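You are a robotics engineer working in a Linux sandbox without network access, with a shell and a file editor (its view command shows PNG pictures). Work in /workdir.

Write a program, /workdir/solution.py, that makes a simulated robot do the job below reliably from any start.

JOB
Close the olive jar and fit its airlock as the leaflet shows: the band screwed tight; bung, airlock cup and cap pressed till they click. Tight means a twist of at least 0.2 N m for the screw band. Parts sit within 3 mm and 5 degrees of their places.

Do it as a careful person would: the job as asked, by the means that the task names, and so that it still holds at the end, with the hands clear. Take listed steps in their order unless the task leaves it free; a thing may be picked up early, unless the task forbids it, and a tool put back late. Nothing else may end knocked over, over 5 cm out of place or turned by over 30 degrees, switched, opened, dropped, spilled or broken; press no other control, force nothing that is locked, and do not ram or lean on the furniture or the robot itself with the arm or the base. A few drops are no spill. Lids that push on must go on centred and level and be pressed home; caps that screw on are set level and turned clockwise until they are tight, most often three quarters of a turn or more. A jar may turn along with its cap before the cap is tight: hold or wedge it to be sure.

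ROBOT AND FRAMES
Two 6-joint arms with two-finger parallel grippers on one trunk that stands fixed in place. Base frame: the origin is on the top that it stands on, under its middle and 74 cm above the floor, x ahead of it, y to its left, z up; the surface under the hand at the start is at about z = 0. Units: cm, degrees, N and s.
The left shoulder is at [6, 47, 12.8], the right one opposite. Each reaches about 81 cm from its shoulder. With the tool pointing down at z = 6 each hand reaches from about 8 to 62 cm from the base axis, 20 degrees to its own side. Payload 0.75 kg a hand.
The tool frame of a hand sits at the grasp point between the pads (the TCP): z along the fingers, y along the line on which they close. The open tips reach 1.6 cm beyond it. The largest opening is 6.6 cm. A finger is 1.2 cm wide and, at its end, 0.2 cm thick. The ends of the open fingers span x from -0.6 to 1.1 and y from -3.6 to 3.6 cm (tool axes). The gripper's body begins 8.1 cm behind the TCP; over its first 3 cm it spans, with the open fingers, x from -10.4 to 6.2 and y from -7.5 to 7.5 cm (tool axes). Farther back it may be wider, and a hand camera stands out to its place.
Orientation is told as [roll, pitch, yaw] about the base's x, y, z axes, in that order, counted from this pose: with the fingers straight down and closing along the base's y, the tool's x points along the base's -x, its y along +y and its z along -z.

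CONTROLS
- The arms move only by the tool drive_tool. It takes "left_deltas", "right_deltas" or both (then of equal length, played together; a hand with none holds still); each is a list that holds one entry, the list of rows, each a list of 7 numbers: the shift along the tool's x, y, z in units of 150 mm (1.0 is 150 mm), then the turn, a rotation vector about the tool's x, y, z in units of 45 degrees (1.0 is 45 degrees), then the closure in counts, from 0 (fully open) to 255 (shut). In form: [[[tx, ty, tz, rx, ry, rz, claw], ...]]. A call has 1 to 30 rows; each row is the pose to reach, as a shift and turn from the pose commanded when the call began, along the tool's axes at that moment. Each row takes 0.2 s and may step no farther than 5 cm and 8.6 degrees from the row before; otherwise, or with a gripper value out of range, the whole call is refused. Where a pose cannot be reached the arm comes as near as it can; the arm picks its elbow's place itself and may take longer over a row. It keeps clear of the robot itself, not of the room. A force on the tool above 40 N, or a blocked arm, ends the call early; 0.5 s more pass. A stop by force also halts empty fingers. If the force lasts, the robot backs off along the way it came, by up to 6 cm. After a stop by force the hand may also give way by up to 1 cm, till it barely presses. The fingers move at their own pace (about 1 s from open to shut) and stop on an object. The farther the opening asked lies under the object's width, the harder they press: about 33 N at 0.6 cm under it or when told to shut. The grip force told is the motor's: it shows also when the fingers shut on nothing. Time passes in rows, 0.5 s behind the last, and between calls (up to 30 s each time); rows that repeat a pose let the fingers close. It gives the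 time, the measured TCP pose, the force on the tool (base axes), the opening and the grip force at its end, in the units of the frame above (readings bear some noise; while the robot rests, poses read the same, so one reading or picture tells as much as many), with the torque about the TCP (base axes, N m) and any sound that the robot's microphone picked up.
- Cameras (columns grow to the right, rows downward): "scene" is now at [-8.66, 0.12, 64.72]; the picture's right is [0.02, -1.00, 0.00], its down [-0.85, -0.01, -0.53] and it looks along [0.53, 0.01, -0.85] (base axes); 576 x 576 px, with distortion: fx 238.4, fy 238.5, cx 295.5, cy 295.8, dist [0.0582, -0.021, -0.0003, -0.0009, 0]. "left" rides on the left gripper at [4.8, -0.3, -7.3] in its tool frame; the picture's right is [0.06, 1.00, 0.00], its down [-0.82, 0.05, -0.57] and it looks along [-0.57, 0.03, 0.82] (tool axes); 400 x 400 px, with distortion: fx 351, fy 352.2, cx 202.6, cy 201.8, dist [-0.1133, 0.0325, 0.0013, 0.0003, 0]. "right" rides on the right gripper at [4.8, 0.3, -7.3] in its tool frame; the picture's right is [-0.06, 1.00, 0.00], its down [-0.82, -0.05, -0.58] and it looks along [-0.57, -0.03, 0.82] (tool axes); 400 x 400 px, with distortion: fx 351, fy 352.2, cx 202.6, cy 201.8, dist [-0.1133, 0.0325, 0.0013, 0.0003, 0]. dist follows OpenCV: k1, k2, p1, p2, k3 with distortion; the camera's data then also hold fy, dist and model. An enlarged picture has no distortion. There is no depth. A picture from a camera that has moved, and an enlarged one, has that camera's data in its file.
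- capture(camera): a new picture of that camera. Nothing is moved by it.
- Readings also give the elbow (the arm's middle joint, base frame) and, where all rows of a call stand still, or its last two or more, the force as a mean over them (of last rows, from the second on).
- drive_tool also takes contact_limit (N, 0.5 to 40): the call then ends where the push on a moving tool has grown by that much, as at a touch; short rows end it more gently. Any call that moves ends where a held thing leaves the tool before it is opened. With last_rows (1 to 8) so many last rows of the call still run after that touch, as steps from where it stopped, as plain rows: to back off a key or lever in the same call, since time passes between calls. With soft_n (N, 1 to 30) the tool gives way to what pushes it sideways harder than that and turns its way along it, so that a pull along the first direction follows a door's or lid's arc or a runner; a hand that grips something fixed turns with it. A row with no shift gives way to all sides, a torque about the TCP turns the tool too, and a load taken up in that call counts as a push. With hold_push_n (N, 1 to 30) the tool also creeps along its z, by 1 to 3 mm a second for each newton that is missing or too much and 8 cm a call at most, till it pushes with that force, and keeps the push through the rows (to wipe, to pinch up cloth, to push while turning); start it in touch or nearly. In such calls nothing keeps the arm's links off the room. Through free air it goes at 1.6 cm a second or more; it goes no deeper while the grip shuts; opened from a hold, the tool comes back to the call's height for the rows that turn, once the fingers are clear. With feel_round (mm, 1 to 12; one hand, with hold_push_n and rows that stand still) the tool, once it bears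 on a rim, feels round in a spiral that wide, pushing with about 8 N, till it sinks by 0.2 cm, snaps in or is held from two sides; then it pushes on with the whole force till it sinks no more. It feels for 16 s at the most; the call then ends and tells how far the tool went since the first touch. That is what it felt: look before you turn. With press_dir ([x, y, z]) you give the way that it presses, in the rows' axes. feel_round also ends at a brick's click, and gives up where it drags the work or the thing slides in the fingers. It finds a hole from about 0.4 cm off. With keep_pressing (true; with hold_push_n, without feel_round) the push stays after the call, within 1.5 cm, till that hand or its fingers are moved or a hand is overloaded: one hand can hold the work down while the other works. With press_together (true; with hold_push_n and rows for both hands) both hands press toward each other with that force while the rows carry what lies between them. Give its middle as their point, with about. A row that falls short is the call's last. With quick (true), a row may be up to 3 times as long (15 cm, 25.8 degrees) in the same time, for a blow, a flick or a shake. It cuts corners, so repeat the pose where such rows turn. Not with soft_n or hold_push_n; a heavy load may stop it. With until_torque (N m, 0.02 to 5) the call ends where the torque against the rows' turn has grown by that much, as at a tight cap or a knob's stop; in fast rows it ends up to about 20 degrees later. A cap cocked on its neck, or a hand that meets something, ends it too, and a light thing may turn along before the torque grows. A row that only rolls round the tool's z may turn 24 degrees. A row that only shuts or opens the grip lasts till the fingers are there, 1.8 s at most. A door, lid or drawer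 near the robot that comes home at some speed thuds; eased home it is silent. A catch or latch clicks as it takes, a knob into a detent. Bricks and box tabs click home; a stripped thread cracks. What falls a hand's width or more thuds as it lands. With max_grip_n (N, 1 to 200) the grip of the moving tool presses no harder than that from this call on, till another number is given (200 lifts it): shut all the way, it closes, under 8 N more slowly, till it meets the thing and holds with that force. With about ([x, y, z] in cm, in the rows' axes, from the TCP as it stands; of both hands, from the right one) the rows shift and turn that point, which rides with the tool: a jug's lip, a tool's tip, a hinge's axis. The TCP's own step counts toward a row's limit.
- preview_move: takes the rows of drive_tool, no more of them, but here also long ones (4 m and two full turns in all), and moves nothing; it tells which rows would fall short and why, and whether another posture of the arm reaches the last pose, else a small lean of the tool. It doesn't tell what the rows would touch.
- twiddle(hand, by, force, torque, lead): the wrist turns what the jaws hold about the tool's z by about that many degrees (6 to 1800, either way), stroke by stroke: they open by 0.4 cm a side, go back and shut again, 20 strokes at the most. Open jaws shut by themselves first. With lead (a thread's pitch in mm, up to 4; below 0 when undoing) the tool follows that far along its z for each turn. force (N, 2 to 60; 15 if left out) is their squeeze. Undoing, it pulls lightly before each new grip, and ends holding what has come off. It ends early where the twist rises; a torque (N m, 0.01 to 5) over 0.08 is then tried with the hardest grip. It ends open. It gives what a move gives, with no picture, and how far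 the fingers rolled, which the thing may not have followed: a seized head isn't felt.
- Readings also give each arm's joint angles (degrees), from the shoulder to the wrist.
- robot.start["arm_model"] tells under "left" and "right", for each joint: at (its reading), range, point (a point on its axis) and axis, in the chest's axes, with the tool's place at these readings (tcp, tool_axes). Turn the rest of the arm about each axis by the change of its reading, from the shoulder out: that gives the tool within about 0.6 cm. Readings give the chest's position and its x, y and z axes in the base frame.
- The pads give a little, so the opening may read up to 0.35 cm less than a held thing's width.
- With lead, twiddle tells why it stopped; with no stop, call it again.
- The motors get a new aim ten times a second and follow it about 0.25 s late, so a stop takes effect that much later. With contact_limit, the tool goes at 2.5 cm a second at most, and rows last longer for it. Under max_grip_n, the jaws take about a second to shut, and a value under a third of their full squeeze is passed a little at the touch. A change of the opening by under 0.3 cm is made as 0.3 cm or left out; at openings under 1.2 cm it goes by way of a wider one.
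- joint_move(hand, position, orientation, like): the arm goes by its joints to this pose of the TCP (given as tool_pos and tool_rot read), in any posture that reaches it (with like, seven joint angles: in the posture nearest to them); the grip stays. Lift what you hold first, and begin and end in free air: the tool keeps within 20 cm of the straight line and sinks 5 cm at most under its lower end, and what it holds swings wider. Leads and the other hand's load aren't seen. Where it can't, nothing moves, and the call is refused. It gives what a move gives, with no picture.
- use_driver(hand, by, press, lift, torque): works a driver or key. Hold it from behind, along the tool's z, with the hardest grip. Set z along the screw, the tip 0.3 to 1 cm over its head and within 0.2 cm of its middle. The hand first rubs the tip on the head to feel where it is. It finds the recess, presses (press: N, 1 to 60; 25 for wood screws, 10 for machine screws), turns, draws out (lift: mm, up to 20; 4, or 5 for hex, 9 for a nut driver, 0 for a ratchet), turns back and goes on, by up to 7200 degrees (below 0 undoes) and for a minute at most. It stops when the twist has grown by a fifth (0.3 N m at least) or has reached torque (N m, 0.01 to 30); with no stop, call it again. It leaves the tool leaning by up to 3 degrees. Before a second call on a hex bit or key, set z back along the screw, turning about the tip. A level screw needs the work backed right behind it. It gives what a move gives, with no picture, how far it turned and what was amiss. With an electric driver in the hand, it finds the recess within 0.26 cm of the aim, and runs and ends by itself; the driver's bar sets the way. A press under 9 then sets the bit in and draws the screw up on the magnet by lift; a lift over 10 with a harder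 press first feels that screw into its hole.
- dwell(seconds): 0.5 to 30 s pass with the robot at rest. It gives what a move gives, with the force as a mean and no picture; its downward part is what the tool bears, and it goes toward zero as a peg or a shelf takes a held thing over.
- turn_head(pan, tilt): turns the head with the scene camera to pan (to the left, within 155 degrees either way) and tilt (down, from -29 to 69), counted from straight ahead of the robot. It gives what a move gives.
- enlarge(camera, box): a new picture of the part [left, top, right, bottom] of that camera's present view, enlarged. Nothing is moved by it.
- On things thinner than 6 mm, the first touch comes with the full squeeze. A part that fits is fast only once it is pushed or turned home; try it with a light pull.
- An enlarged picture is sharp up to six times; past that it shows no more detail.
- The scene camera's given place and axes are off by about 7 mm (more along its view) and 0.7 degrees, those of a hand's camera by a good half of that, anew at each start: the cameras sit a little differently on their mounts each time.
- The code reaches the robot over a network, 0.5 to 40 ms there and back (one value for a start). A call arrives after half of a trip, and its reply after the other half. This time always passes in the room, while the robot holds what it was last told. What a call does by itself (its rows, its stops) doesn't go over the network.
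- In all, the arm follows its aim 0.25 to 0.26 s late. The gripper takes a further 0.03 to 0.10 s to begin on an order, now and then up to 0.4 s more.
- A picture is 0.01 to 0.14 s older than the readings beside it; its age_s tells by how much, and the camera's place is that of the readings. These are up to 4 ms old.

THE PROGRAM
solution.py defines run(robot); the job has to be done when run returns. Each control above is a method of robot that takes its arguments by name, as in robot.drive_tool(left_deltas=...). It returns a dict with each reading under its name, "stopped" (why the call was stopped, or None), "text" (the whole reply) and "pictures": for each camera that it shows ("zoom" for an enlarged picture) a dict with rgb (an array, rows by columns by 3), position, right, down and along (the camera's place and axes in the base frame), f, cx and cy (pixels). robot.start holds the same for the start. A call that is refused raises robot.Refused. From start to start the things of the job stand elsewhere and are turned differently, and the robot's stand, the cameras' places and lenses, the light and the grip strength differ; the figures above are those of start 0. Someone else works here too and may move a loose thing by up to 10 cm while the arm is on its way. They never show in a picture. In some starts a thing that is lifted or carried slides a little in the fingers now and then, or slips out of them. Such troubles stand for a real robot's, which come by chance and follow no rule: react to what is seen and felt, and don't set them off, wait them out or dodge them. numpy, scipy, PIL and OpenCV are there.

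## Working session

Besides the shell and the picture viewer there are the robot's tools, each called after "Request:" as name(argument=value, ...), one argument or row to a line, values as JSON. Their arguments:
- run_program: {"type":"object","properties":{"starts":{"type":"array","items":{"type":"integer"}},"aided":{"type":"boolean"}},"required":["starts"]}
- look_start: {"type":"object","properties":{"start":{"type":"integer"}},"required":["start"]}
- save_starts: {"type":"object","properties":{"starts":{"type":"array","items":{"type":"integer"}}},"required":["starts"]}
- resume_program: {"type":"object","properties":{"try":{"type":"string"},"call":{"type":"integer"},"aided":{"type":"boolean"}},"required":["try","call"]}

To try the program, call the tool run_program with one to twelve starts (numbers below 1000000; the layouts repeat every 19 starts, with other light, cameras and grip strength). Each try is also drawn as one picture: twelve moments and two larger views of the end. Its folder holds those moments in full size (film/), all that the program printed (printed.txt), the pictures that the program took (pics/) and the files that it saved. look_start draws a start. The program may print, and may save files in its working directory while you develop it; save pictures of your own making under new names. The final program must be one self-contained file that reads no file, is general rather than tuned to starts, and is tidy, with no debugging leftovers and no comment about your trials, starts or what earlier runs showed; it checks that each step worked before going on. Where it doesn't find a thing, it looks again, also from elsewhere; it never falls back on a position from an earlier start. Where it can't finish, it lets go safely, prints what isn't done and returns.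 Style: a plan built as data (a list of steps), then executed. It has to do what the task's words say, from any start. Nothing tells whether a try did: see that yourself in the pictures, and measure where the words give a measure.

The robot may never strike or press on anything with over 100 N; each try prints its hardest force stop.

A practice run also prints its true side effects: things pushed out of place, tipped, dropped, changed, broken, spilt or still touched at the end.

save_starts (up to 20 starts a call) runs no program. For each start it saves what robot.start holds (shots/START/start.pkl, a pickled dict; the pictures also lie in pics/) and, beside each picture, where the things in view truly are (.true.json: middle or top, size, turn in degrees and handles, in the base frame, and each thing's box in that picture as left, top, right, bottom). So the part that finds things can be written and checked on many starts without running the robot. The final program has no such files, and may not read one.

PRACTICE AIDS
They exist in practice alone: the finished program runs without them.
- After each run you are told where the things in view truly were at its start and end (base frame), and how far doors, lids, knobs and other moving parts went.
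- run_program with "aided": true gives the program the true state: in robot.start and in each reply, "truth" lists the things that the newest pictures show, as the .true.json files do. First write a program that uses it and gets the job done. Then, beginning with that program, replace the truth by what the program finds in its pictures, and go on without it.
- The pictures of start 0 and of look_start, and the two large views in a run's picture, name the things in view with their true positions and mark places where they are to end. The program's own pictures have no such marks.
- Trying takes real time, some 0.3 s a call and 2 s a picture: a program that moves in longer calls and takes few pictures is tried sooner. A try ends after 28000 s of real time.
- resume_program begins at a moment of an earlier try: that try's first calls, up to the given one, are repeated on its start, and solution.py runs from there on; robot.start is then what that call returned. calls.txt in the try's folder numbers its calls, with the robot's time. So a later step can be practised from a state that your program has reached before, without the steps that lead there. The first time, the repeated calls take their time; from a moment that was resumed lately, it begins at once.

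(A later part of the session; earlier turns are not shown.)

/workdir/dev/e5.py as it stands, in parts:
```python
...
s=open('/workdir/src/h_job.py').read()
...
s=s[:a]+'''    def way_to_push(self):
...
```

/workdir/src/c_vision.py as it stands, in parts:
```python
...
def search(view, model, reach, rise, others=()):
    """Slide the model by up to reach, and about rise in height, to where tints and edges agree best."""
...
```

```bash
cd /workdir && cat src/e_arm.py
```

```text
# ---------------------------------------------------------------- the arms

TOOL_DOWN = np.diag([-1.0, 1.0, -1.0])
UPPER_ARM, FOREARM, HAND_LENGTH, WRIST_REACH = np.array([6.0, 0.0, 30.0]), 30.0, 20.0, 60.3
JOINT_LOW = np.array([-173.0, -102.0, 20.0, -173.0, 5.0, -173.0])
JOINT_HIGH = np.array([173.0, 68.0, 172.0, 173.0, 124.0, 173.0])
JOINT_SLACK = np.array([1.1, 2.8, 1.7, 1.5, 1.5, 1.5])
JOINT_STIFFNESS = np.array([43.0, 265.0, 227.0, 10.0, 37.0, 10.0])
SHOULDER, ELBOW = 1, 2
FULL_OPENING = 6.6


class Trouble(Exception):
    """Something did not go as it should."""


def confirmed(body, least=0.5):
    if body.support < least:
        raise Trouble(f"the {body.name} is not where it was expected")
    return body


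def tool_axes(azimuth, tilt):
    """Fingers down, leaning by tilt towards the azimuth; they close across it, the camera trails."""
    return turn((0, 0, azimuth)) @ turn((0, -tilt, 0)) @ TOOL_DOWN


def frame_round(pixels, size, least):
    """A square box inside the picture that holds the pixels."""
    low, high = np.clip(pixels.min(0), 0, size), np.clip(pixels.max(0), 0, size)
    side = int(np.clip((high - low).max(), least, size.min()))
    corner = np.clip((low + high - side) / 2, 0, size - side).astype(int)
    return [int(v) for v in (*corner, *(corner + side))]


class Arm:
    """Kinematics of one arm; lean is how the tool truly stands against its reading, in the arm's plane."""

    def __init__(self, side, shoulder):
        self.side, self.shoulder = side, np.array(shoulder, float)
        self.sense = -1.0 if side == "left" else 1.0
        self.lean = np.zeros(3)
        self.caution = 0.0              # more room that plans leave it, once it has fallen short of a pose

    def fall_short(self):
        self.caution = min(self.caution + 1.0, 3.0)
        raise Trouble(f"the {self.side} arm does not reach its goal")

    def plane(self, pos):
        return turn((0, 0, bearing(pos - self.shoulder)))

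    def lean_at(self, pos):
        return turn(self.plane(pos) @ self.lean)

    def chain(self, q):
        """Elbow, wrist, TCP, tool axes and the six joint axes."""
        waist = turn((0, 0, self.sense * q[0]))
        elbow = self.shoulder + waist @ turn((0, q[1], 0)) @ UPPER_ARM
        forearm = waist @ turn((0, q[1] + q[2], 0)) @ turn((0, 0, self.sense * q[3]))
        wrist = elbow + FOREARM * forearm[:, 2]
        axes = forearm @ turn((0, q[4], 0)) @ turn((0, 0, self.sense * q[5]))
        hinges = [self.sense * UP, waist[:, 1], waist[:, 1], self.sense * forearm[:, 2], forearm[:, 1],
                  self.sense * axes[:, 2]]
        tcp = wrist + HAND_LENGTH * axes[:, 2]
        return elbow, wrist, tcp, self.lean_at(tcp) @ axes, np.array(hinges)

    def forward(self, q):
        return self.chain(q)[2:4]

    def jacobian(self, q):
        """Shift (cm) and turn (degrees) of the TCP for a degree of each joint."""
        elbow, wrist, tcp, _, hinges = self.chain(q)
        pivots = np.array([self.shoulder, self.shoulder, elbow, wrist, wrist, wrist])
        return np.column_stack([np.radians(np.cross(hinges, tcp - pivots)), hinges]).T

    def reach(self, pos, axes):
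        """From the shoulder to the wrist, as the readings have it."""
        return pos - HAND_LENGTH * self.lean_at(pos).T @ axes[:, 2] - self.shoulder

    def inverse(self, pos, axes, spare=0.0):
        """Joint angles with the elbow up, or None unless the pose is in reach with so many cm to spare."""
        reach, axes = self.reach(pos, axes), self.lean_at(pos).T @ axes
        upper, distance = np.linalg.norm(UPPER_ARM), np.linalg.norm(reach)
        if not 5.0 < distance < WRIST_REACH - spare:
            return None
        crook = angle(UP, UPPER_ARM)
        bend = np.degrees(np.arccos((distance ** 2 - upper ** 2 - FOREARM ** 2) / (2 * upper * FOREARM)))
        lift = np.degrees(np.arccos((distance ** 2 + upper ** 2 - FOREARM ** 2) / (2 * upper * distance)))
        q = [self.sense * bearing(reach), angle(UP, reach) - lift - crook, bend + crook]
        rest = (turn((0, 0, bearing(reach))) @ turn((0, q[1] + q[2], 0))).T @ axes
        q += [self.sense * bearing(rest[:, 2]), angle(UP, rest[:, 2]), self.sense * bearing(rest[2] * (-1, 1, 0))]
        q, margin = np.array(q), min(3 * spare, 7.0)
        return q if np.all((q >= JOINT_LOW + margin) & (q <= JOINT_HIGH - margin)) else None

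    def drawn_in(self, pos, axes, spare):
        """The pose, shifted level towards the shoulder if it is not in reach with so many cm to spare."""
        reach = self.reach(pos, axes)
        most = np.sqrt(max((WRIST_REACH - spare) ** 2 - reach[2] ** 2, 0.0))
        return pos - max(sideways(reach) - most, 0.0) * unit(flat(reach)), axes

    def glide(self, pose, point, step, count, resting):
        """Poses that shift and turn a point of the tool by equal steps, as well as may be with some joints at rest.

        The big joints have so much friction that they would not follow small changes anyway."""
        q, poses = self.inverse(*pose), []
        if q is None:
            self.fall_short()
        lever, moving = (point - pose[0]) @ pose[1], np.delete(np.arange(6), resting)
        for _ in range(4 * count):
            axes, jacobian = self.forward(q)[1], self.jacobian(q)
            jacobian[:3] += np.radians(np.cross(jacobian[3:].T, axes @ lever).T)
            weight = np.diag([1.0, 1.0, 1.0 if len(moving) > 4 else 0.0, 0.0, 0.0, 0.0])
            weight[3:, 3:] = 0.1 * (np.eye(3) - 0.95 * np.outer(axes[:, 1], axes[:, 1]))
            q[moving] += np.linalg.lstsq(weight @ jacobian[:, moving], weight @ step / 4, rcond=1e-4)[0]
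            poses.append(self.forward(q))
        return poses[3::4]

    def reaching(self, point, axes, at=(0.0, 0.0, 0.0)):
        """A pose that has the point at that place of the tool's frame, tilted as little as the arm needs."""
        for tilt in sorted(range(-30, 64, 3), key=abs):
            tilted = turn(-tilt * self.plane(point)[:, 1]) @ axes
            if self.inverse(point - tilted @ at, tilted, 2.5) is not None:
                return point - tilted @ at, tilted
        return point - axes @ at, axes


def line(start, goal, step):
    """Poses along the straight way between two poses."""
    shift, rotation = goal[0] - start[0], turn_vector(goal[1] @ start[1].T)
    count = int(max(np.linalg.norm(shift) / step, np.linalg.norm(rotation) / min(7.0, 5 * step))) + 1
    return [(start[0] + shift * k / count, turn(rotation * k / count) @ start[1]) for k in range(1, count + 1)]


class Hand(Arm):
    """One arm with its gripper and camera; load is what it holds, in the tool's frame."""

    def __init__(self, link, side):
        start = link.robot.start
        super().__init__(side, np.add(start["arm_model"][side]["point"][1], start["chest position"]))
        self.link, self.claw, self.load = link, 0.0, None
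        self.strain = np.zeros(6)
        self.camera = View(start["pictures"][side])
        self.camera.eye = (self.camera.eye - self.pos) @ self.axes
        self.camera.axes = self.axes.T @ self.camera.axes
        self.mount, self.calibrated = np.zeros(3), False
        rest = flat(self.shoulder) + (22.0, 4.0 * self.sense, 32.0)
        self.home = rest, tool_axes(bearing(rest - self.shoulder), 0.0)

    def reading(self, name):
        return self.link.state[f"{self.side}_{name}"]

    @property
    def pos(self):
        return np.array(self.reading("tool_pos"), float)

    @property
    def read_axes(self):
        return Rotation.from_euler("xyz", self.reading("tool_rot"), degrees=True).as_matrix() @ TOOL_DOWN

    @property
    def axes(self):
        return self.lean_at(self.pos) @ self.read_axes

    @property
    def pose(self):
        return self.pos, self.axes

    @property
    def joints(self):
        return np.delete(np.array(self.reading("joint angles"), float), 2)

    @property
    def opening(self):
        return float(self.reading("grip_width"))

    @property
    def parked(self):
        return np.linalg.norm(self.pos - self.home[0]) < 4.0

    @property
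    def held(self):
        return self.load and self.load.moved(self.pos, self.axes, np.zeros(3))

    @held.setter
    def held(self, body):
        self.load = body and body.moved(-self.pos, self.axes.T, self.pos)

    # -- moving

    def play(self, poses, **options):
        """Run through poses, told against the present reading; gives the last reply.

        The arm is never stretched out fully, for its elbow could swing through and stay there."""
        now, *reaches = (np.linalg.norm(self.reach(*pose)) for pose in (self.pose, *poses))
        if max(reaches) > max(now + 0.1, WRIST_REACH - 0.6):
            self.fall_short()
        poses = [(self.pos, self.read_axes)] + [(pos, self.lean_at(pos).T @ axes) for pos, axes in poses]
        for first in range(0, len(poses) - 1, 30):
            pos, axes = poses[first]
            rows = [[*(axes.T @ (p - pos) / 15.0), *(turn_vector(axes.T @ a) / 45.0), self.claw]
                    for p, a in poses[first + 1:first + 31]]
            reply = self.link.call("drive_tool", **{self.side + "_deltas": [np.array(rows).tolist()]}, **options)
            if reply["stopped"]:
                self.strain[:] = 0.0
                if "left the tool" in reply["stopped"]:
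                    self.load = None
                    raise Trouble(f"the {self.side} hand has lost what it held")
                if not {"contact_limit", "until_torque", "feel_round"} & set(options):
                    self.link.knocks += 1
                    raise Trouble(f"the {self.side} arm {reply['stopped']}")
                break
            if "out of reach" in reply["text"]:
                self.fall_short()
        return reply

    def shift(self, shift, step=1.5, **options):
        return self.play(line(self.pose, (self.pos + shift, self.axes), step), **options)

    def stroke(self, pos, axes, **options):
        """Come down on a pose with every joint sliding the same way each time, so that friction repeats."""
        q = self.inverse(pos, axes)
        jacobian = self.jacobian(self.joints if q is None else q)
        way = np.where(np.linalg.lstsq(jacobian, np.r_[-UP, 0, 0, 0], rcond=1e-3)[0] < -0.5, -1.0, 1.0)
        way[SHOULDER] = 1.0
        way[3] = -1.0 if jacobian[:3, 0] @ jacobian[:3, 3] > 0 else 1.0
        back = -jacobian @ (way * JOINT_SLACK)
        high = self.drawn_in(pos + flat(back[:3]) + max(back[2], 2.0) * UP, turn(back[3:]) @ axes, 1.5)
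        self.play(line(self.pose, high, 2.5) + [high] + line(high, (pos, axes), 0.8), **options)

    def settle(self, pos, axes, within, **options):
        """Stroke until the reading is that near to the pose, sideways."""
        for _ in range(6):
            self.stroke(pos, axes, **options)
            if sideways(pos - self.pos) < within and abs(pos[2] - self.pos[2]) < 0.5:
                break
            within *= 1.15

    def bear_down(self, depth, force=0.0):
        """Go straight down, then wind up the soft joints just so that they push straight down with a force."""
        down, count = np.r_[-UP, 0, 0, 0], int(abs(depth) / 0.35) + 1
        rising = np.linalg.lstsq(self.jacobian(self.joints), down, rcond=1e-3)[0][SHOULDER] < 0
        point = self.held.middle if self.load else self.fingers().middle
        way = self.glide(self.pose, point, down * depth / count, count, [SHOULDER] if rising else [])
        q = self.inverse(*way[-1])
        q = self.joints if q is None else q
        torque = np.degrees(self.jacobian(q)[2]) / 100.0 * -force
        aim = q + np.degrees(torque / JOINT_STIFFNESS)
        self.play(way + line(way[-1], self.forward(aim), 0.5))
        self.strain += aim - self.joints

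    def nudge(self, shift):
        """Shift the tool by a few mm, adding to the command until the joints' friction gives way."""
        goal = self.pos + shift
        for _ in range(8):
            if (goal - self.pos) @ unit(shift) > 0.04:
                self.shift(0.6 * flat(goal - self.pos), 0.1)

    def feel(self, width):
        """Push down lightly and feel round in a spiral of so many mm until the tool sinks."""
        self.play([self.pose] * 2, hold_push_n=5.0, feel_round=width, press_dir=(-UP @ self.read_axes).tolist())

    def twist(self, point, degrees, torque):
        """Turn clockwise about a point, up to a torque; gives how far it went and whether it met that torque."""
        before = bearing(self.axes[:, 1])
        way = self.glide(self.pose, point, np.r_[0, 0, 0, -UP * degrees / 30], 30, [SHOULDER, ELBOW])
        stopped = self.play(way, until_torque=torque)["stopped"]
        return (before - bearing(self.axes[:, 1]) + 90.0) % 360.0 - 90.0, "torque grew" in (stopped or "")

    def ease(self):
        """Take back what the command has gone beyond the touch."""
        pos, axes = self.forward(self.joints - self.strain)
        self.strain[:] = 0.0
        self.play(line(self.pose, self.drawn_in(pos + 0.3 * UP, axes, 1.0), 0.8))

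    def retreat(self):
        """Get clear of whatever the hand is at, as well as the arm can."""
        for _ in range(0 if self.load else 4):
            with suppress(Trouble):
                self.let_go(0.6)
                if self.reading("grasp_force") < 1.0:
                    break
        with suppress(Trouble):
            self.ease()
        with suppress(Trouble):
            rise = np.clip(35.0 - self.pos[2], 0.0, 4.0) * UP
            self.play(line(self.pose, self.reaching(*self.drawn_in(self.pos + rise, self.axes, 2.6)), 1.5))

    def grip(self, opening, force=200.0):
        self.claw = float(np.clip(255.0 * (1 - opening / FULL_OPENING), 0, 255))
        self.play([self.pose] * 2, max_grip_n=force)

    def let_go(self, by):
        self.load = None
        self.grip(min(self.opening + by, FULL_OPENING))

    # -- looking

    def fingers(self):
        return Fingers(self.pos, self.axes, self.opening)

    def view(self, points=None):
        """A picture from the hand, enlarged round the given points."""
        box = None
        if points is not None:
            box = frame_round(self.camera.project((points - self.pos) @ self.axes - self.mount), self.camera.size, 100)
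        view = View(self.link.picture(self.side, box), self.camera.white)
        lean = self.lean_at(self.pos)
        view.eye = self.pos + lean @ (view.eye - self.pos) + self.axes @ self.mount
        view.axes = lean @ view.axes
        view.fingers = self.fingers().shadows(view)
        return view

    def calibrate(self):
        """Learn the camera's colour cast from the table, and its true place from the open fingers."""
        view = self.view()
        self.camera.white = view.white = table_white(view)
        found = fit(view, self.fingers(), 1.8, 2.5, 0.5)
        if found.support > 0.6:
            self.mount -= (found.pos - self.pos) @ self.axes
        self.calibrated = True

    def refit_load(self, view, others=()):
        """Measure anew how the part sits in the fingers, in which it may have given way, slid or swung."""
        pads, hinge = self.pos + (FINGER_TIP - 0.4) * self.axes[:, 2], self.axes[:, 1]
        ovals, bulge = SHAPES[self.load.name].ovals, np.cross(hinge, self.held.axis)
        if len(ovals) > 1:
            give = 0.55 * np.outer(bulge, bulge) - np.outer(hinge, hinge)
            shapes = [replace(self.held, squash=np.eye(3) + oval * give) for oval in ovals]
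            self.held = max(shapes, key=lambda body: fit(view, body, 0.7, 0.5, 3.0, others).support)
        guesses = [self.held.moved(0.0, turn(swung * hinge), pads) for swung in (0, 13, -13, 26, -26, 40, -40)]
        body = best_fit(view, guesses, 0.7, 8.0, others)
        if np.linalg.norm(body.middle - self.held.middle) > 2.5:
            raise Trouble(f"the {body.name} is not in the {self.side} hand")
        self.held = confirmed(body, 0.35 if fill(view, body, others) > 0.8 else 0.55)
        return self.held

    def level(self, body):
        """Learn the tool's lean from a body that is known to rest as usual; gives the body set right."""
        correction = swing(body.axis, slanted(SHAPES[body.parts[0][0]].rests[0], bearing(body.axis)))
        self.lean += correction @ self.plane(self.pos)
        return body.moved(0.0, turn(correction), self.pos)


class Link:
    """The robot, with its latest readings, the clicks it has heard and the knocks that have stopped it."""

    def __init__(self, robot):
        self.robot, self.state, self.clicks, self.knocks = robot, dict(robot.start), 0, 0
        self.hands = [Hand(self, side) for side in ("left", "right")]

    def call(self, name, **arguments):
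        try:
            reply = getattr(self.robot, name)(**arguments)
        except self.robot.Refused as refusal:
            raise Trouble(f"the robot refused: {refusal}") from refusal
        self.state.update(reply)
        self.clicks += any(text.startswith("heard") and "snap" in text for text in reply["text"].splitlines())
        return reply

    def picture(self, camera, box=None):
        if box is None:
            return self.call("capture", camera=camera)["pictures"][camera]
        return self.call("enlarge", camera=camera, box=box)["pictures"]["zoom"]
```

```bash
cd /workdir && for s in 079_start418 079_start422 079_start413 079_start421 077_start404; do echo "== $s"; grep -E "GAUGE weight|STROKE|TRUE.*(weight|JAR)|FEEL|^\[[0-9 ]*\] (put|click|screw|flatten|centre)" runs/$s/log.txt | sed -E 's/(seal|lid|band|bung|cup|float|cap) \[[^]]*\] tilt [0-9]+( yaw [-0-9.]+)?;? ?//g' | cut -c1-120 | grep -v STROKE; done
```

```text
== 079_start418
[3 6]    TRUE JAR [35.8, -1.9, 8.3, -153.0, 0]
[13 42]    TRUE JAR [34.2, -1.2, 8.3, -155.0, 0]
[21 78]    TRUE JAR [31.8, -0.3, 8.3, -157.0, 0]
[24 78] put weight
[36 118]    TRUE weight [-1.6  1.9 25.7] tilt 7
[39 123]    TRUE weight [-0.1  0.1 19.4] tilt 1
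[42 128]    TRUE weight [-0.1  0.1 18.3] tilt 2
[47 137]    TRUE weight [-0.1  0.  18.5] tilt 2
[49 141]    TRUE weight [-0.1 -0.1 14.5] tilt 1
[49 141] GAUGE weight held [-0.06 -0.08  0.05] slant 0.2 sup 0.81 w 1.65
[54 147]    TRUE weight [-0.2 -0.1 14.4] tilt 0
[54 147] GAUGE weight free [-0.1  -0.04  0.03] slant 1.1 sup 0.91 w 2.25
[54 147] put seal
[97 219] flatten seal
[128 271] put lid
[160 342] FEEL 2.0 went [ 0.04  0.15 -0.47]
[161 342]    TRUE weight [-0.1 -0.1 14.4] tilt 0; 
[165 349] put band
[199 416] screw band
[223 470]    TRUE weight [-0.2  0.1 14.4] tilt 0; JAR [31.8, -0.4, 8.3, -157.0, 0]
[234 497]    TRUE weight [-0.1  0.1 14.4] tilt 0; JAR [31.9, -0.6, 8.3, -160.0, 0]
[269 571]    TRUE weight [-0.2  0.2 14.4] tilt 0; JAR [32.0, -0.7, 8.3, -161.0, 0]
[281 598]    TRUE JAR [32.0, -0.7, 8.3, -162.0, 0]
[305 653]    TRUE weight [-0.1  0.2 14.4] tilt 0; JAR [32.1, -0.9, 8.3, -165.0, 0]
[327 691] put bung
[329 696]    TRUE JAR [32.2, -1.0, 8.3, -164.0, 0]
[333 700]    TRUE weight [-0.2  0.2 14.4] tilt 0
[358 761] FEEL 4.0 went [ 0.12 -0.16 -1.11]
[363 769] click bung
[389 813] put cup
[391 821]    TRUE weight [-0.1  0.2 14.4] tilt 0; 
[419 870] click cup
[440 906] put float
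[470 974]    TRUE weight [-0.1  0.2 14.4] tilt 0; 
[486 999]    TRUE weight [-0.2  0.2 14.4] tilt 0; 
[486 999] centre float
[488 1002] put cap
[515 1043] click cap
== 079_start422
[3 6]    TRUE JAR [24.5, 10.4, 8.3, 9.0, 0]
[8 6] put weight
[20 49]    TRUE weight [-3.3 -1.9 26.1] tilt 1
[23 54]    TRUE weight [ 0.1 -0.2 19.7] tilt 1
[26 58]    TRUE weight [ 0.   0.1 18.2] tilt 0
[28 62]    TRUE weight [-0.1  0.1 14.5] tilt 0
[28 62] GAUGE weight held [-0.14  0.06  0.  ] slant 0.6 sup 0.90 w 1.66
[33 68]    TRUE weight [-0.1  0.1 14.4] tilt 0
[33 68] GAUGE weight free [-0.13  0.06  0.  ] slant 0.2 sup 0.93 w 2.26
[33 68] put seal
[69 125] flatten seal
[102 175] put lid
[163 333] FEEL 2.0 went [ 0.04 -0.06 -0.49]
[164 333]    TRUE weight [-0.1  0.1 14.4] tilt 0; 
[168 338] put band
[190 372] screw band
[208 406]    TRUE weight [-0.2  0.1 14.4] tilt 0; JAR [24.5, 10.4, 8.3, 8.0, 0]
[233 457]    TRUE JAR [24.5, 10.5, 8.3, 8.0, 0]
[255 502]    TRUE JAR [24.5, 10.5, 8.3, 7.0, 0]
[266 519]    TRUE JAR [24.4, 10.5, 8.3, 6.0, 0]
[273 528] put bung
[275 536]    TRUE weight [-0.2  0.1 14.4] tilt 0; 
[305 591] click bung
[326 625] put cup
[350 676]    TRUE weight [-0.2  0.1 14.4] tilt 0; 
[373 719] click cup
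[391 747] put float
[442 837]    TRUE weight [-0.2  0.1 14.4] tilt 0; 
[449 845] centre float
[451 848] put cap
[490 923] click cap
[502 942]    TRUE weight [-0.2  0.1 14.4] tilt 0
== 079_start413
[3 6]    TRUE JAR [21.8, 5.1, 8.3, -43.0, 0]
[8 6] put weight
[18 43]    TRUE weight [-2.6 -0.8 26.4] tilt 2
[21 48]    TRUE weight [ 0.2 -0.4 20.1] tilt 3
[25 55]    TRUE weight [ 0.  -0.1 18.4] tilt 2
[27 58]    TRUE weight [ 0.  -0.1 14.5] tilt 1
[27 58] GAUGE weight held [ 0.07 -0.23  0.04] slant 0.4 sup 0.87 w 1.64
[32 66]    TRUE weight [ 0.1  0.  19.6] tilt 1
[37 74]    TRUE weight [-0.1  0.1 18.4] tilt 1
[39 78]    TRUE weight [-0.1  0.1 14.5] tilt 1
[39 78] GAUGE weight held [-0.05  0.02  0.04] slant 0.2 sup 0.85 w 1.64
[44 84]    TRUE weight [-0.1  0.1 14.4] tilt 0
[44 84] GAUGE weight free [-0.09  0.06  0.  ] slant 0.7 sup 0.93 w 2.23
[44 84] put seal
[76 142] flatten seal
[118 204] put lid
[141 238] put band
[143 246]    TRUE weight [-0.1  0.1 14.4] tilt 0
[165 294] FEEL 3.0 went [ 0.24  0.14 -0.41]
[166 294]    TRUE weight [-0.1  0.2 14.4] tilt 0; 
[176 306]    TRUE weight [-0.1  0.1 14.4] tilt 0
[178 306] put band
[183 324] screw band
[274 496] put bung
[281 510]    TRUE weight [-0.1  0.2 14.4] tilt 0
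[305 564] FEEL 4.0 went [-0.01  0.05 -1.08]
[310 571] click bung
[332 604] put cup
[368 680]    TRUE weight [-0.1  0.2 14.4] tilt 0; 
[378 699] click cup
[398 730] put float
[446 828] centre float
[448 831]    TRUE weight [-0.1  0.2 14.4] tilt 0
[448 831] put cap
[474 872] click cap
== 079_start421
[3 6]    TRUE JAR [30.0, 2.2, 8.3, 95.0, 0]
[8 6] put weight
[24 48]    TRUE weight [-4.6  1.7 26.5] tilt 2
[26 52]    TRUE weight [ 0.   0.1 19.8] tilt 1
[33 66]    TRUE weight [ 0.   0.  18.3] tilt 1
[36 70]    TRUE weight [-0.1  0.1 18.4] tilt 1
[38 74]    TRUE weight [ 0.1 -0.1 14.8] tilt 2
[38 74] GAUGE weight held [ 0.12 -0.22  0.44] slant 0.9 sup 0.83 w 1.65
[44 83]    TRUE weight [-0.1  0.3 19.3] tilt 1
[46 86]    TRUE weight [-0.2  0.3 18.3] tilt 1
[48 90]    TRUE weight [ 0.   0.1 15. ] tilt 1
[48 90] GAUGE weight held [0.01 0.   0.6 ] slant 0.7 sup 0.82 w 1.65
[53 97]    TRUE weight [-0.1  0.  19.5] tilt 1
[56 102]    TRUE weight [-0.1  0.2 18.3] tilt 1
[58 106]    TRUE weight [ 0.   0.1 15. ] tilt 2
[58 106] GAUGE weight held [ 0.03 -0.04  0.62] slant 1.0 sup 0.81 w 1.65
[63 113]    TRUE weight [-0.1  0.1 19.3] tilt 1
[66 119]    TRUE weight [-0.1  0.1 18.3] tilt 1
[68 122]    TRUE weight [ 0.  0. 15.] tilt 1
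[68 122] GAUGE weight held [ 0.01 -0.17  0.57] slant 0.6 sup 0.84 w 1.65
[73 128]    TRUE weight [ 0.  -0.2 14.4] tilt 0
[73 128] GAUGE weight free [ 0.07 -0.2   0.  ] slant 0.9 sup 0.86 w 2.26
[73 128] put seal
[87 147] put seal
[114 205] flatten seal
[126 224] put lid
[155 266] put band
[178 324] FEEL 3.0 went [ 0.06  0.08 -0.4 ]
[179 324]    TRUE weight [ 0.  -0.2 14.4] tilt 0; 
[183 332] screw band
[214 394]    TRUE JAR [29.9, 2.2, 8.3, 94.0, 0]
[269 506] put bung
[282 524] put bung
[300 572]    TRUE weight [ 0.  -0.2 14.4] tilt 0; 
[309 609] FEEL 4.0 went [ 0.06  0.16 -1.14]
[310 609]    TRUE JAR [29.9, 2.3, 8.3, 94.0, 0]
[314 617] click bung
[347 675] put cup
[394 770]    TRUE weight [ 0.  -0.2 14.4] tilt 0; 
[404 792] click cup
[421 822] put float
[460 888]    TRUE weight [ 0.  -0.2 14.4] tilt 0; 
[465 894] centre float
[467 897] put cap
[508 970]    TRUE weight [ 0.  -0.2 14.4] tilt 0; 
[553 1050]    TRUE weight [ 0.  -0.2 14.4] tilt 0
[555 1050] put cap
[561 1063] click cap
== 077_start404
[3 6]    TRUE JAR [16.9, 6.6, 8.3, -31.0, 0]
[8 6] put weight
[18 45]    TRUE weight [-3.4  1.1 26.5] tilt 2
[21 50]    TRUE weight [-0.3  0.  19.8] tilt 1
[28 63]    TRUE weight [ 0.   0.1 18.4] tilt 1
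[30 67]    TRUE weight [ 0.   0.  14.4] tilt 0
[30 67] GAUGE weight held [ 0.01 -0.11  0.  ] slant 0.7 sup 0.83 w 1.65
[35 73]    TRUE weight [ 0.1 -0.1 14.4] tilt 0; JAR [16.9, 6.6, 8.3, -32.0, 0]
[35 73] GAUGE weight free [ 0.04 -0.22  0.  ] slant 0.2 sup 1.00 w 2.25
[35 73] put seal
[65 122] flatten seal
[79 144] put lid
[109 215] FEEL 2.0 went [ 0.   -0.05 -0.55]
[114 223]    TRUE weight [ 0.1 -0.1 14.4] tilt 0; 
[114 223] put band
[150 288]    TRUE weight [ 0.  -0.2 14.4] tilt 0; 
[155 295] screw band
[181 343]    TRUE weight [ 0.1 -0.2 14.4] tilt 0; 
[236 456]    TRUE JAR [16.9, 6.6, 8.3, -33.0, 0]
[256 487] put bung
[260 499]    TRUE weight [ 0.  -0.2 14.4] tilt 0
[293 595] FEEL 4.0 went [ 0.01 -0.09 -0.98]
[298 602] click bung
[323 644] put cup
[348 693] put cup
[379 766] click cup
[397 794] put float
[439 865] centre float
[441 868] put cap
[475 927] click cap
```

```bash
cd /workdir && cat > dev/wst.py <<'E'
import glob,re,numpy as np,sys
rows=[]
for d in sorted(glob.glob('runs/0[4-9]*_start*')):
    try: L=open(d+'/log.txt').read().split('\n')
    except FileNotFoundError: continue
    g=[l for l in L if 'GAUGE weight free' in l]; h=[l for l in L if 'GAUGE weight held' in l]
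    if not g or not any('click cap' in l for l in L): continue
    num=lambda s:np.array([float(x) for x in s.split()])
    G=num(re.search(r'free \[([^\]]*)\]',g[-1])[1])
    i=L.index(g[-1]); T=[num(m[1]) for l in L[i:] if 'TRUE' in l and (m:=re.search(r'weight \[([^\]]*)\]',l))]
    T0=[num(m[1]) for l in L[:i] if 'TRUE' in l and (m:=re.search(r'weight \[([^\]]*)\]',l))]
    J=[eval(m[1]) for l in L[i:] if (m:=re.search(r'JAR (\[[^\]]*\])',l))]
    J0=[eval(m[1]) for l in L[:i] if (m:=re.search(r'JAR (\[[^\]]*\])',l))]
    if not T0: continue
    F=np.mean(T[-3:],0) if T else T0[-1]
    dj=np.array((J or J0)[-1][:2])-J0[-1][:2] if J0 else np.zeros(2)
    rows.append((d,len(h),G[:2],T0[-1][:2],F[:2],dj))
np.set_printoptions(precision=2,suppress=True)
g=np.array([np.hypot(*r[2]) for r in rows]); f=np.array([np.hypot(*r[4]) for r in rows]); dr=np.array([np.hypot(*(r[4]-r[2])) for r in rows])
print(len(rows)); 
for n,v in(('gauge',g),('final',f),('drift',dr)): print(n,np.percentile(v,[25,50,75,90,95,99,100]))
print('descents',np.bincount([r[1] for r in rows]))
for r in sorted(rows,key=lambda r:-np.hypot(*r[4]))[:20]: print(*r)
E
python3 dev/wst.py
```

```text
130
gauge [0.07 0.11 0.15 0.2  0.21 0.24 0.27]
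final [0.1  0.14 0.2  0.22 0.22 0.27 0.32]
drift [0.05 0.09 0.13 0.18 0.22 0.29 0.4 ]
descents [  0 116  13   0   1]
runs/054_start95 1 [ 0.04 -0.08] [ 0.  -0.1] [-0.1  0.3] [0. 0.]
runs/067_start78 1 [-0.12 -0.07] [-0.2 -0.1] [-0.2 -0.2] [ 0.1 -0.3]
runs/079_start418 1 [-0.1  -0.04] [-0.2 -0.1] [-0.13  0.2 ] [ 0.4 -0.7]
runs/071_start309 2 [0.01 0.16] [0.  0.3] [0.   0.23] [0.  0.1]
runs/051_start42 1 [ 0.08 -0.2 ] [ 0.1 -0.1] [ 0.1 -0.2] [0.  0.1]
runs/051_start45 1 [ 0.04 -0.03] [0. 0.] [ 0.2 -0.1] [-0.1  0. ]
runs/051_start46 1 [-0.14  0.08] [-0.2  0. ] [-0.2  0.1] [-0.3 -0.5]
runs/051_start47 1 [-0.12  0.02] [-0.2  0. ] [-0.1  0.2] [-1.   0.8]
runs/052_start50 1 [-0.05  0.1 ] [0.  0.1] [-0.1  0.2] [ 0.  -0.2]
runs/054_start65 1 [-0.13 -0.01] [-0.1 -0.1] [-0.2 -0.1] [-0.1 -0.1]
runs/066_start124 1 [-0.1   0.16] [-0.1  0.2] [-0.1  0.2] [-0.1 -0.1]
runs/066_start187 1 [-0.16 -0.1 ] [-0.1 -0.1] [-0.2 -0.1] [0. 0.]
runs/071_start17 1 [ 0.13 -0.15] [ 0.1 -0.2] [ 0.1 -0.2] [0. 0.]
runs/071_start19 1 [-0.11 -0.06] [-0.2 -0.2] [-0.2 -0.1] [ 0.1 -0.2]
runs/071_start304 1 [0.01 0.02] [0.  0.1] [ 0.2 -0.1] [0.  0.1]
runs/072_start108 1 [ 0.14 -0.2 ] [ 0.1 -0.1] [ 0.1 -0.2] [-0.4  0. ]
runs/072_start114 1 [-0.02 -0.01] [ 0.  -0.1] [-0.2  0.1] [ 0.1 -0.3]
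runs/072_start99 1 [-0.11  0.11] [-0.1  0.2] [-0.2  0.1] [-0.1  0.1]
runs/074_start117 1 [-0.1   0.05] [-0.1  0.1] [-0.2  0.1] [0. 0.]
runs/074_start146 1 [-0.1   0.13] [-0.1  0.2] [-0.1  0.2] [-0.8  0. ]
```

```bash
cd /workdir && for s in 054_start95 067_start78 ; do echo "== $s"; grep -E "GAUGE weight|TRUE.*(weight|JAR)|FEEL|TROUBLE|^\[[0-9 ]*\] (put|click|screw|flatten|centre)" runs/$s/log.txt | sed -E 's/(seal|lid|band|bung|cup|float|cap) \[[^]]*\] tilt [0-9]+( yaw [-0-9.]+)?;? ?//g' | cut -c1-120 | grep -v STROKE; done
```

```text
== 054_start95
[3 6]    TRUE JAR [35.8, -1.9, 8.3, -153.0, 0]
[13 38]    TRUE JAR [30.4, -1.3, 8.3, -159.0, 0]
[16 38] put weight
[20 63] TROUBLE the weight is not where it was expected
[28 70] put weight
[38 99]    TRUE weight [ 3.1 -3.2 24.7] tilt 1
[41 104]    TRUE weight [ 0.1  0.  19.5] tilt 1
[45 110]    TRUE weight [ 0.  -0.1 18.4] tilt 1
[47 114]    TRUE weight [-0.1 -0.1 14.5] tilt 1
[47 114] GAUGE weight held [-0.03 -0.03  0.08] slant 0.4 sup 0.79 w 1.65
[52 122]    TRUE weight [ 0.  -0.1 14.4] tilt 0
[52 122] GAUGE weight free [ 0.04 -0.08  0.  ] slant 0.3 sup 0.93 w 2.25
[52 122] put seal
[79 169] flatten seal
[90 187] put lid
[116 224] put band
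[120 234]    TRUE weight [ 0.  -0.1 14.4] tilt 0
[136 263]    TRUE JAR [30.4, -1.2, 8.3, -159.0, 0]
[141 270] screw band
[156 306] TROUBLE the right arm does not reach its goal
[164 314] put band
[170 336] screw band
[186 367]    TRUE weight [ 0.   0.  14.4] tilt 0; 
[199 395]    TRUE weight [ 0.   0.1 14.4] tilt 0; 
[210 419]    TRUE weight [ 0.   0.2 14.4] tilt 0; 
[221 445]    TRUE JAR [30.4, -1.2, 8.3, -160.0, 0]
[233 471]    TRUE weight [-0.1  0.2 14.4] tilt 0; 
[245 492]    TRUE weight [-0.1  0.3 14.4] tilt 0; JAR [30.4, -1.3, 8.3, -160.0, 0]
[252 502] put bung
[283 555] click bung
[302 587] put cup
[308 600]    TRUE weight [-0.1  0.3 14.4] tilt 0
[335 656] click cup
[346 678] put float
[396 778]    TRUE weight [-0.1  0.3 14.4] tilt 0; 
[424 821] centre float
[434 838]    TRUE weight [-0.1  0.3 14.4] tilt 0
[444 849] put cap
[475 899] click cap
== 067_start78
[3 6]    TRUE JAR [28.8, -4.4, 8.3, -92.0, 0]
[8 6] put weight
[24 53]    TRUE weight [ 2.8 -2.9 25.9] tilt 4
[27 58]    TRUE weight [ 0.4  0.  19.6] tilt 0
[29 61]    TRUE weight [-0.1  0.1 18.2] tilt 1
[31 64]    TRUE weight [-0.1 -0.1 18.1] tilt 1
[33 67]    TRUE weight [-0.2 -0.1 14.6] tilt 1
[33 67] GAUGE weight held [-0.09 -0.01  0.05] slant 0.7 sup 0.92 w 1.65
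[38 73]    TRUE weight [-0.2 -0.1 14.4] tilt 0
[38 73] GAUGE weight free [-0.12 -0.07  0.  ] slant 0.7 sup 0.87 w 2.25
[38 73] put seal
[65 117] flatten seal
[77 135] put lid
[104 182] put band
[125 220]    TRUE weight [-0.2 -0.1 14.4] tilt 0; 
[130 227] screw band
[162 297]    TRUE JAR [28.8, -4.5, 8.3, -93.0, 0]
[187 349]    TRUE JAR [28.8, -4.6, 8.3, -94.0, 0]
[198 372]    TRUE JAR [28.8, -4.6, 8.3, -95.0, 0]
[209 391]    TRUE weight [-0.2 -0.2 14.4] tilt 0; 
[216 400] put bung
[218 407]    TRUE JAR [28.9, -4.7, 8.3, -93.0, 0]
[242 447] click bung
[253 467] put cup
[275 518]    TRUE weight [-0.2 -0.2 14.4] tilt 0; 
[286 539] click cup
[303 566] put float
[332 612]    TRUE weight [-0.2 -0.2 14.4] tilt 0; 
[332 612] centre float
[440 739] put cap
[458 769]    TRUE weight [-0.2 -0.2 14.4] tilt 0; 
[465 778] click cap
```

```bash
cd /workdir && cat >> dev/wst.py <<'E'
print()
out=[]
for r in rows:
    L=open(r[0]+'/log.txt').read().split('\n')
    S=[l for l in L if 'STROKE' in l]
    if not S: continue
    p=np.array([float(x) for x in re.search(r' p \[([^\]]*)\]',S[0])[1].split()])
    J=[eval(m[1]) for l in L[:L.index(S[0])] if (m:=re.search(r'JAR (\[[^\]]*\])',l))][-1]
    rem=min(np.hypot(J[0]-6,J[1]-s*47) for s in(1,-1))
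    out.append((int(r[0].split('start')[1])%19,rem,np.hypot(*(r[4]-r[2])),len(S),np.hypot(*r[5])))
out=np.array(out)
for k in range(19):
    o=out[out[:,0]==k]
    if len(o): print(k,len(o),'rem',o[:,1].mean().round(1),'drift',o[:,2].mean().round(2),o[:,2].max().round(2),'strokes',o[:,3].mean().round(1),'slide',o[:,4].mean().round(2))
E
python3 dev/wst.py | tail -20; grep -E "STROKE|bear|STOP" runs/079_start418/log.txt | sed -n 8,45p | cut -c1-170;  grep -E "STROKE|bear|STOP" runs/054_start95/log.txt | sed -n 6,45p | cut -c1-170
```

```text
0 9 rem 52.8 drift 0.21 0.4 strokes 8.3 slide 0.42
1 6 rem 47.2 drift 0.1 0.17 strokes 7.0 slide 1.07
2 6 rem 47.9 drift 0.09 0.15 strokes 7.0 slide 0.51
3 8 rem 50.8 drift 0.07 0.11 strokes 7.0 slide 0.06
4 8 rem 41.0 drift 0.11 0.3 strokes 7.0 slide 0.12
5 7 rem 41.8 drift 0.06 0.11 strokes 7.0 slide 0.09
6 6 rem 47.1 drift 0.08 0.14 strokes 7.0 slide 0.14
7 8 rem 52.3 drift 0.11 0.23 strokes 8.1 slide 0.1
8 8 rem 44.6 drift 0.11 0.18 strokes 7.0 slide 0.36
9 6 rem 44.3 drift 0.08 0.18 strokes 7.0 slide 0.96
10 7 rem 44.6 drift 0.06 0.11 strokes 7.0 slide 0.13
11 5 rem 46.4 drift 0.09 0.2 strokes 7.0 slide 0.29
12 5 rem 41.6 drift 0.18 0.22 strokes 7.0 slide 0.31
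13 8 rem 53.8 drift 0.12 0.15 strokes 8.5 slide 0.45
14 7 rem 44.8 drift 0.1 0.15 strokes 6.9 slide 0.05
15 6 rem 50.3 drift 0.11 0.19 strokes 7.0 slide 0.05
16 7 rem 46.1 drift 0.06 0.11 strokes 7.0 slide 0.05
17 7 rem 39.9 drift 0.06 0.08 strokes 7.0 slide 0.06
18 6 rem 41.9 drift 0.09 0.13 strokes 7.0 slide 0.09
[212 445] bear 0.00 10.0 went [-0.02  0.   -0.05] F [2.9, 8.8, 18.6]
[213 452] STROKE q6 50.4 p [32.2  -0.63 17.66] F [4.9, 8.2, 16.9] [0.27, -0.29, 4.94] M [-0.16, 0.08, 0.06] w 5.7 31.8
[224 472] bear 2.39 0.0 went [-0.06  0.1  -2.71] F [2.1, 3.6, 4.0]
[226 475] bear 0.00 10.0 went [-0.03  0.03 -0.07] F [-3.0, -3.1, 9.5]
[227 486] STROKE q6 51.3 p [32.39 -0.88 17.7 ] F [-1.0, -7.3, 7.2] [2.27, 1.97, 2.52] M [0.59, 0.16, 0.1] w 5.73 32.9
[238 505] bear 2.49 0.0 went [ 0.09  0.06 -2.62] F [1.7, 2.3, 4.2]
[240 508] bear 0.00 10.0 went [-0.01  0.01 -0.07] F [1.9, 8.4, 15.8]
[241 515] STROKE q6 50.7 p [32.23 -0.9  17.7 ] F [4.8, 6.1, 15.3] [-3.17, -5.75, 2.03] M [0.09, 0.05, 0.06] w 5.85 32.4
[258 546] bear 2.18 0.0 went [ 0.16  0.25 -2.24] F [1.3, 1.3, 2.6]
[260 549] bear 0.00 10.0 went [-0.06  0.01 -0.08] F [5.8, 15.4, 19.7]
[261 558] STROKE q6 50.6 p [32.4  -0.97 17.56] F [-0.9, -1.9, 8.3] [-2.36, -3.69, 4.56] M [0.29, 0.07, 0.05] w 5.73 30.6
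[270 574] bear 2.41 0.0 went [ 0.01  0.09 -2.86] F [-2.8, -3.9, -1.2]
[272 577] bear 0.00 10.0 went [-0.02  0.01 -0.04] F [0.7, 3.4, 11.7]
[273 585] STROKE q6 51.1 p [32.4  -1.02 17.35] F [2.7, 0.1, 9.5] [0.72, 0.54, 1.24] M [0.26, 0.04, 0.07] w 5.88 32.6
[282 601] bear 2.40 0.0 went [ 0.03  0.05 -3.03] F [2.9, 5.3, 3.2]
[284 604] bear 0.00 10.0 went [ 0.    0.   -0.06] F [-0.7, 4.5, 11.2]
[285 610] STROKE q6 50.5 p [32.32 -1.03 16.98] F [2.8, 4.5, 11.7] [0.94, 0.4, 2.15] M [-0.02, 0.03, 0.01] w 5.7 30.5
[293 624] bear 2.09 0.0 went [ 0.01  0.   -2.18] F [2.1, 2.6, 4.4]
[295 627] bear 0.00 10.0 went [-0.03  0.01 -0.05] F [5.3, 11.9, 20.7]
[296 637] STROKE q6 50.7 p [32.49 -1.22 17.56] F [-1.3, -7.6, 8.0] [3.81, 4.05, 6.32] M [0.26, -0.01, 0.06] w 5.7 32.2
[310 662] bear 2.25 0.0 went [ 0.03  0.08 -2.53] F [2.9, 2.5, 3.1]
[312 666] bear 0.00 10.0 went [-0.01  0.01 -0.08] F [-2.4, -0.2, 6.8]
[313 671] STOP stopped in row 23 (right hand): the torque grew by the amount asked; the commanded pose is now the measured one
[313 671] STROKE q6 22.4 p [32.31 -1.14 17.32] F [4.7, 9.2, 8.7] [1.19, 0.67, 4.49] M [-0.23, 0.18, -0.13] w 5.82 32.1
[321 684] bear 2.30 0.0 went [-0.03  0.11 -2.67] F [-2.6, -4.2, -1.4]
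[323 687] bear 0.00 10.0 went [-0.03  0.02 -0.04] F [1.0, 5.2, 14.1]
[324 688] STOP stopped in row 4 (right hand): the torque grew by the amount asked; the commanded pose is now the measured one
[324 688] STROKE q6 -46.6 p [32.09 -0.96 17.34] F [1.1, 1.7, 0.5] [1.18, 1.4, 3.06] M [0.17, -0.61, -0.28] w 5.7 29.8
[355 748] bear 1.40 0.0 went [-0.01  0.11 -0.78] F [1.8, 4.3, 15.7]
[358 761] STOP stopped in row 2 (right hand): it sank and bears again, or is held from two sides; the commanded pose is now the measured one
[376 793] bear 1.81 8.0 went [-0.17  0.06 -1.63] F [-0.9, -0.1, 12.6]
[386 809] bear 1.46 11.5 went [-0.06  0.05 -1.32] F [6.1, 10.7, 22.1]
[409 857] bear 2.33 0.0 went [ 0.02  0.08 -2.24] F [-0.2, -0.5, 7.4]
[426 883] bear 1.73 8.0 went [-0.03 -0.01 -1.43] F [2.6, 5.7, 19.6]
[437 902] bear 1.84 11.5 went [-0.05 -0.02 -1.59] F [3.5, 9.2, 21.2]
[480 993] bear 2.87 0.0 went [-0.01  0.15 -3.12] F [2.8, 3.9, 7.1]
[509 1037] bear 2.06 3.0 went [-0.01  0.03 -2.4 ] F [2.7, 4.2, 10.1]
[523 1058] bear 1.51 8.0 went [-0.01  0.02 -1.34] F [4.4, 4.2, 16.6]
[151 294] bear 1.86 0.0 went [-0.03  0.22 -2.46] F [-0.8, -1.4, -1.4]
[153 297] bear 0.00 10.0 went [ 0.01  0.01 -0.02] F [-5.3, -9.2, 4.8]
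[154 304] STROKE q6 48.5 p [31.1  -1.42 17.7 ] F [-3.5, -11.2, 4.3] [-3.77, -6.96, -0.91] M [-0.17, -0.34, 0.04] w 5.88 32.4
[176 347] bear 2.52 0.0 went [ 0.05  0.09 -2.62] F [1.3, 2.2, 2.5]
[178 349] bear 0.00 10.0 went [-0.02  0.01 -0.05] F [0.9, 5.1, 17.2]
[179 356] STROKE q6 50.2 p [30.88 -1.45 17.95] F [5.1, 7.2, 19.1] [1.09, 0.98, 6.8] M [-0.33, 0.2, 0.06] w 5.88 32.5
[187 370] bear 2.32 0.0 went [-0.05  0.09 -2.42] F [1.5, 2.8, 3.7]
[189 373] bear 0.00 10.0 went [-0.03  0.01 -0.05] F [0.4, 5.7, 15.6]
[190 380] STROKE q6 50.8 p [30.89 -1.48 17.78] F [-0.3, -4.2, 12.0] [-2.36, -4.75, 1.8] M [0.23, 0.09, 0.09] w 5.89 33.1
[200 398] bear 2.16 0.0 went [-0.02  0.03 -2.39] F [1.9, 3.7, 2.7]
[202 401] bear 0.00 10.0 went [-0.02  0.01 -0.03] F [2.6, 6.4, 15.4]
[203 408] STROKE q6 50.4 p [30.82 -1.52 17.62] F [-1.8, -6.3, 6.8] [-1.5, -3.4, 0.42] M [-0.03, -0.05, 0.08] w 5.88 33.3
[211 422] bear 2.11 0.0 went [-0.06  0.06 -2.21] F [2.6, 2.8, 3.3]
[213 425] bear 0.00 10.0 went [-0.03  0.03 -0.05] F [2.7, 6.4, 16.2]
[214 433] STROKE q6 50.7 p [30.85 -1.53 17.62] F [2.4, 0.8, 16.3] [2.18, 1.93, 5.38] M [0.09, 0.26, 0.1] w 5.74 32.4
[222 447] bear 2.41 0.0 went [ 0.06  0.16 -2.5 ] F [1.6, 2.0, 3.4]
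[224 450] bear 0.00 10.0 went [-0.01  0.01 -0.02] F [2.3, 8.7, 19.8]
[225 458] STROKE q6 49.5 p [30.97 -1.48 17.48] F [-1.7, -4.0, 13.1] [-2.71, -4.42, 2.08] M [-0.22, -0.03, 0.12] w 5.7 33.2
[234 474] bear 2.25 0.0 went [-0.12  0.01 -2.27] F [1.9, 2.4, 4.3]
[236 477] bear 0.00 10.0 went [-0.02  0.   -0.05] F [4.1, 9.5, 20.3]
[237 480] STOP stopped in row 13 (right hand): the torque grew by the amount asked; the commanded pose is now the measured one
[237 480] STROKE q6 -12.3 p [30.52 -1.14 17.65] F [-1.5, -0.3, -0.5] [0.81, 0.19, 6.77] M [0.19, 0.05, -0.44] w 5.71 32.8
[246 494] bear 2.27 0.0 went [ 0.05 -0.02 -2.52] F [2.5, 3.3, 2.7]
[248 498] bear 0.00 10.0 went [-0.02  0.01 -0.03] F [-4.6, -3.7, 8.4]
[249 499] STOP stopped in row 3 (right hand): the torque grew by the amount asked; the commanded pose is now the measured one
[249 499] STROKE q6 -46.5 p [30.33 -1.35 17.48] F [0.5, 0.8, 0.6] [-1.74, -3.59, 0.7] M [0.0, 0.08, -0.15] w 5.7 30.2
[277 548] bear 1.07 0.0 went [ 0.    0.07 -1.19] F [1.6, 1.5, 4.0]
[290 568] bear 1.63 8.0 went [-0.09 -0.01 -1.48] F [4.5, 8.3, 19.7]
[299 582] bear 1.49 11.5 went [-0.08  0.01 -1.35] F [5.5, 9.8, 22.2]
[325 641] bear 2.02 0.0 went [ 0.05  0.12 -1.6 ] F [1.3, -0.6, 5.8]
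[343 674] bear 1.82 8.0 went [ 0.   -0.02 -1.6 ] F [2.0, 6.3, 17.8]
[361 716] STOP stopped in row 8 (left hand): the force on the tool changed by as much as was asked; the commanded pose now lies on the row's line, as far along as the too
[391 773] bear 2.91 0.0 went [ 0.02  0.27 -3.2 ] F [0.1, 1.7, 3.2]
[405 795] bear 2.79 0.0 went [ 0.03  0.13 -3.17] F [1.7, 2.7, 4.0]
[418 815] bear 2.97 0.0 went [ 0.08  0.2  -3.36] F [2.2, 2.1, 3.2]
[435 841] bear 1.82 1.0 went [ 0.02  0.17 -1.65] F [1.0, 3.1, 8.6]
[469 893] bear 1.62 3.0 went [ 0.05  0.09 -1.5 ] F [4.4, 5.5, 13.8]
[480 907] bear 1.63 8.0 went [-0.01 -0.05 -1.35] F [2.6, 4.6, 18.1]
[488 919] bear 1.49 11.5 went [-0.03  0.03 -1.28] F [5.1, 11.4, 22.7]
```

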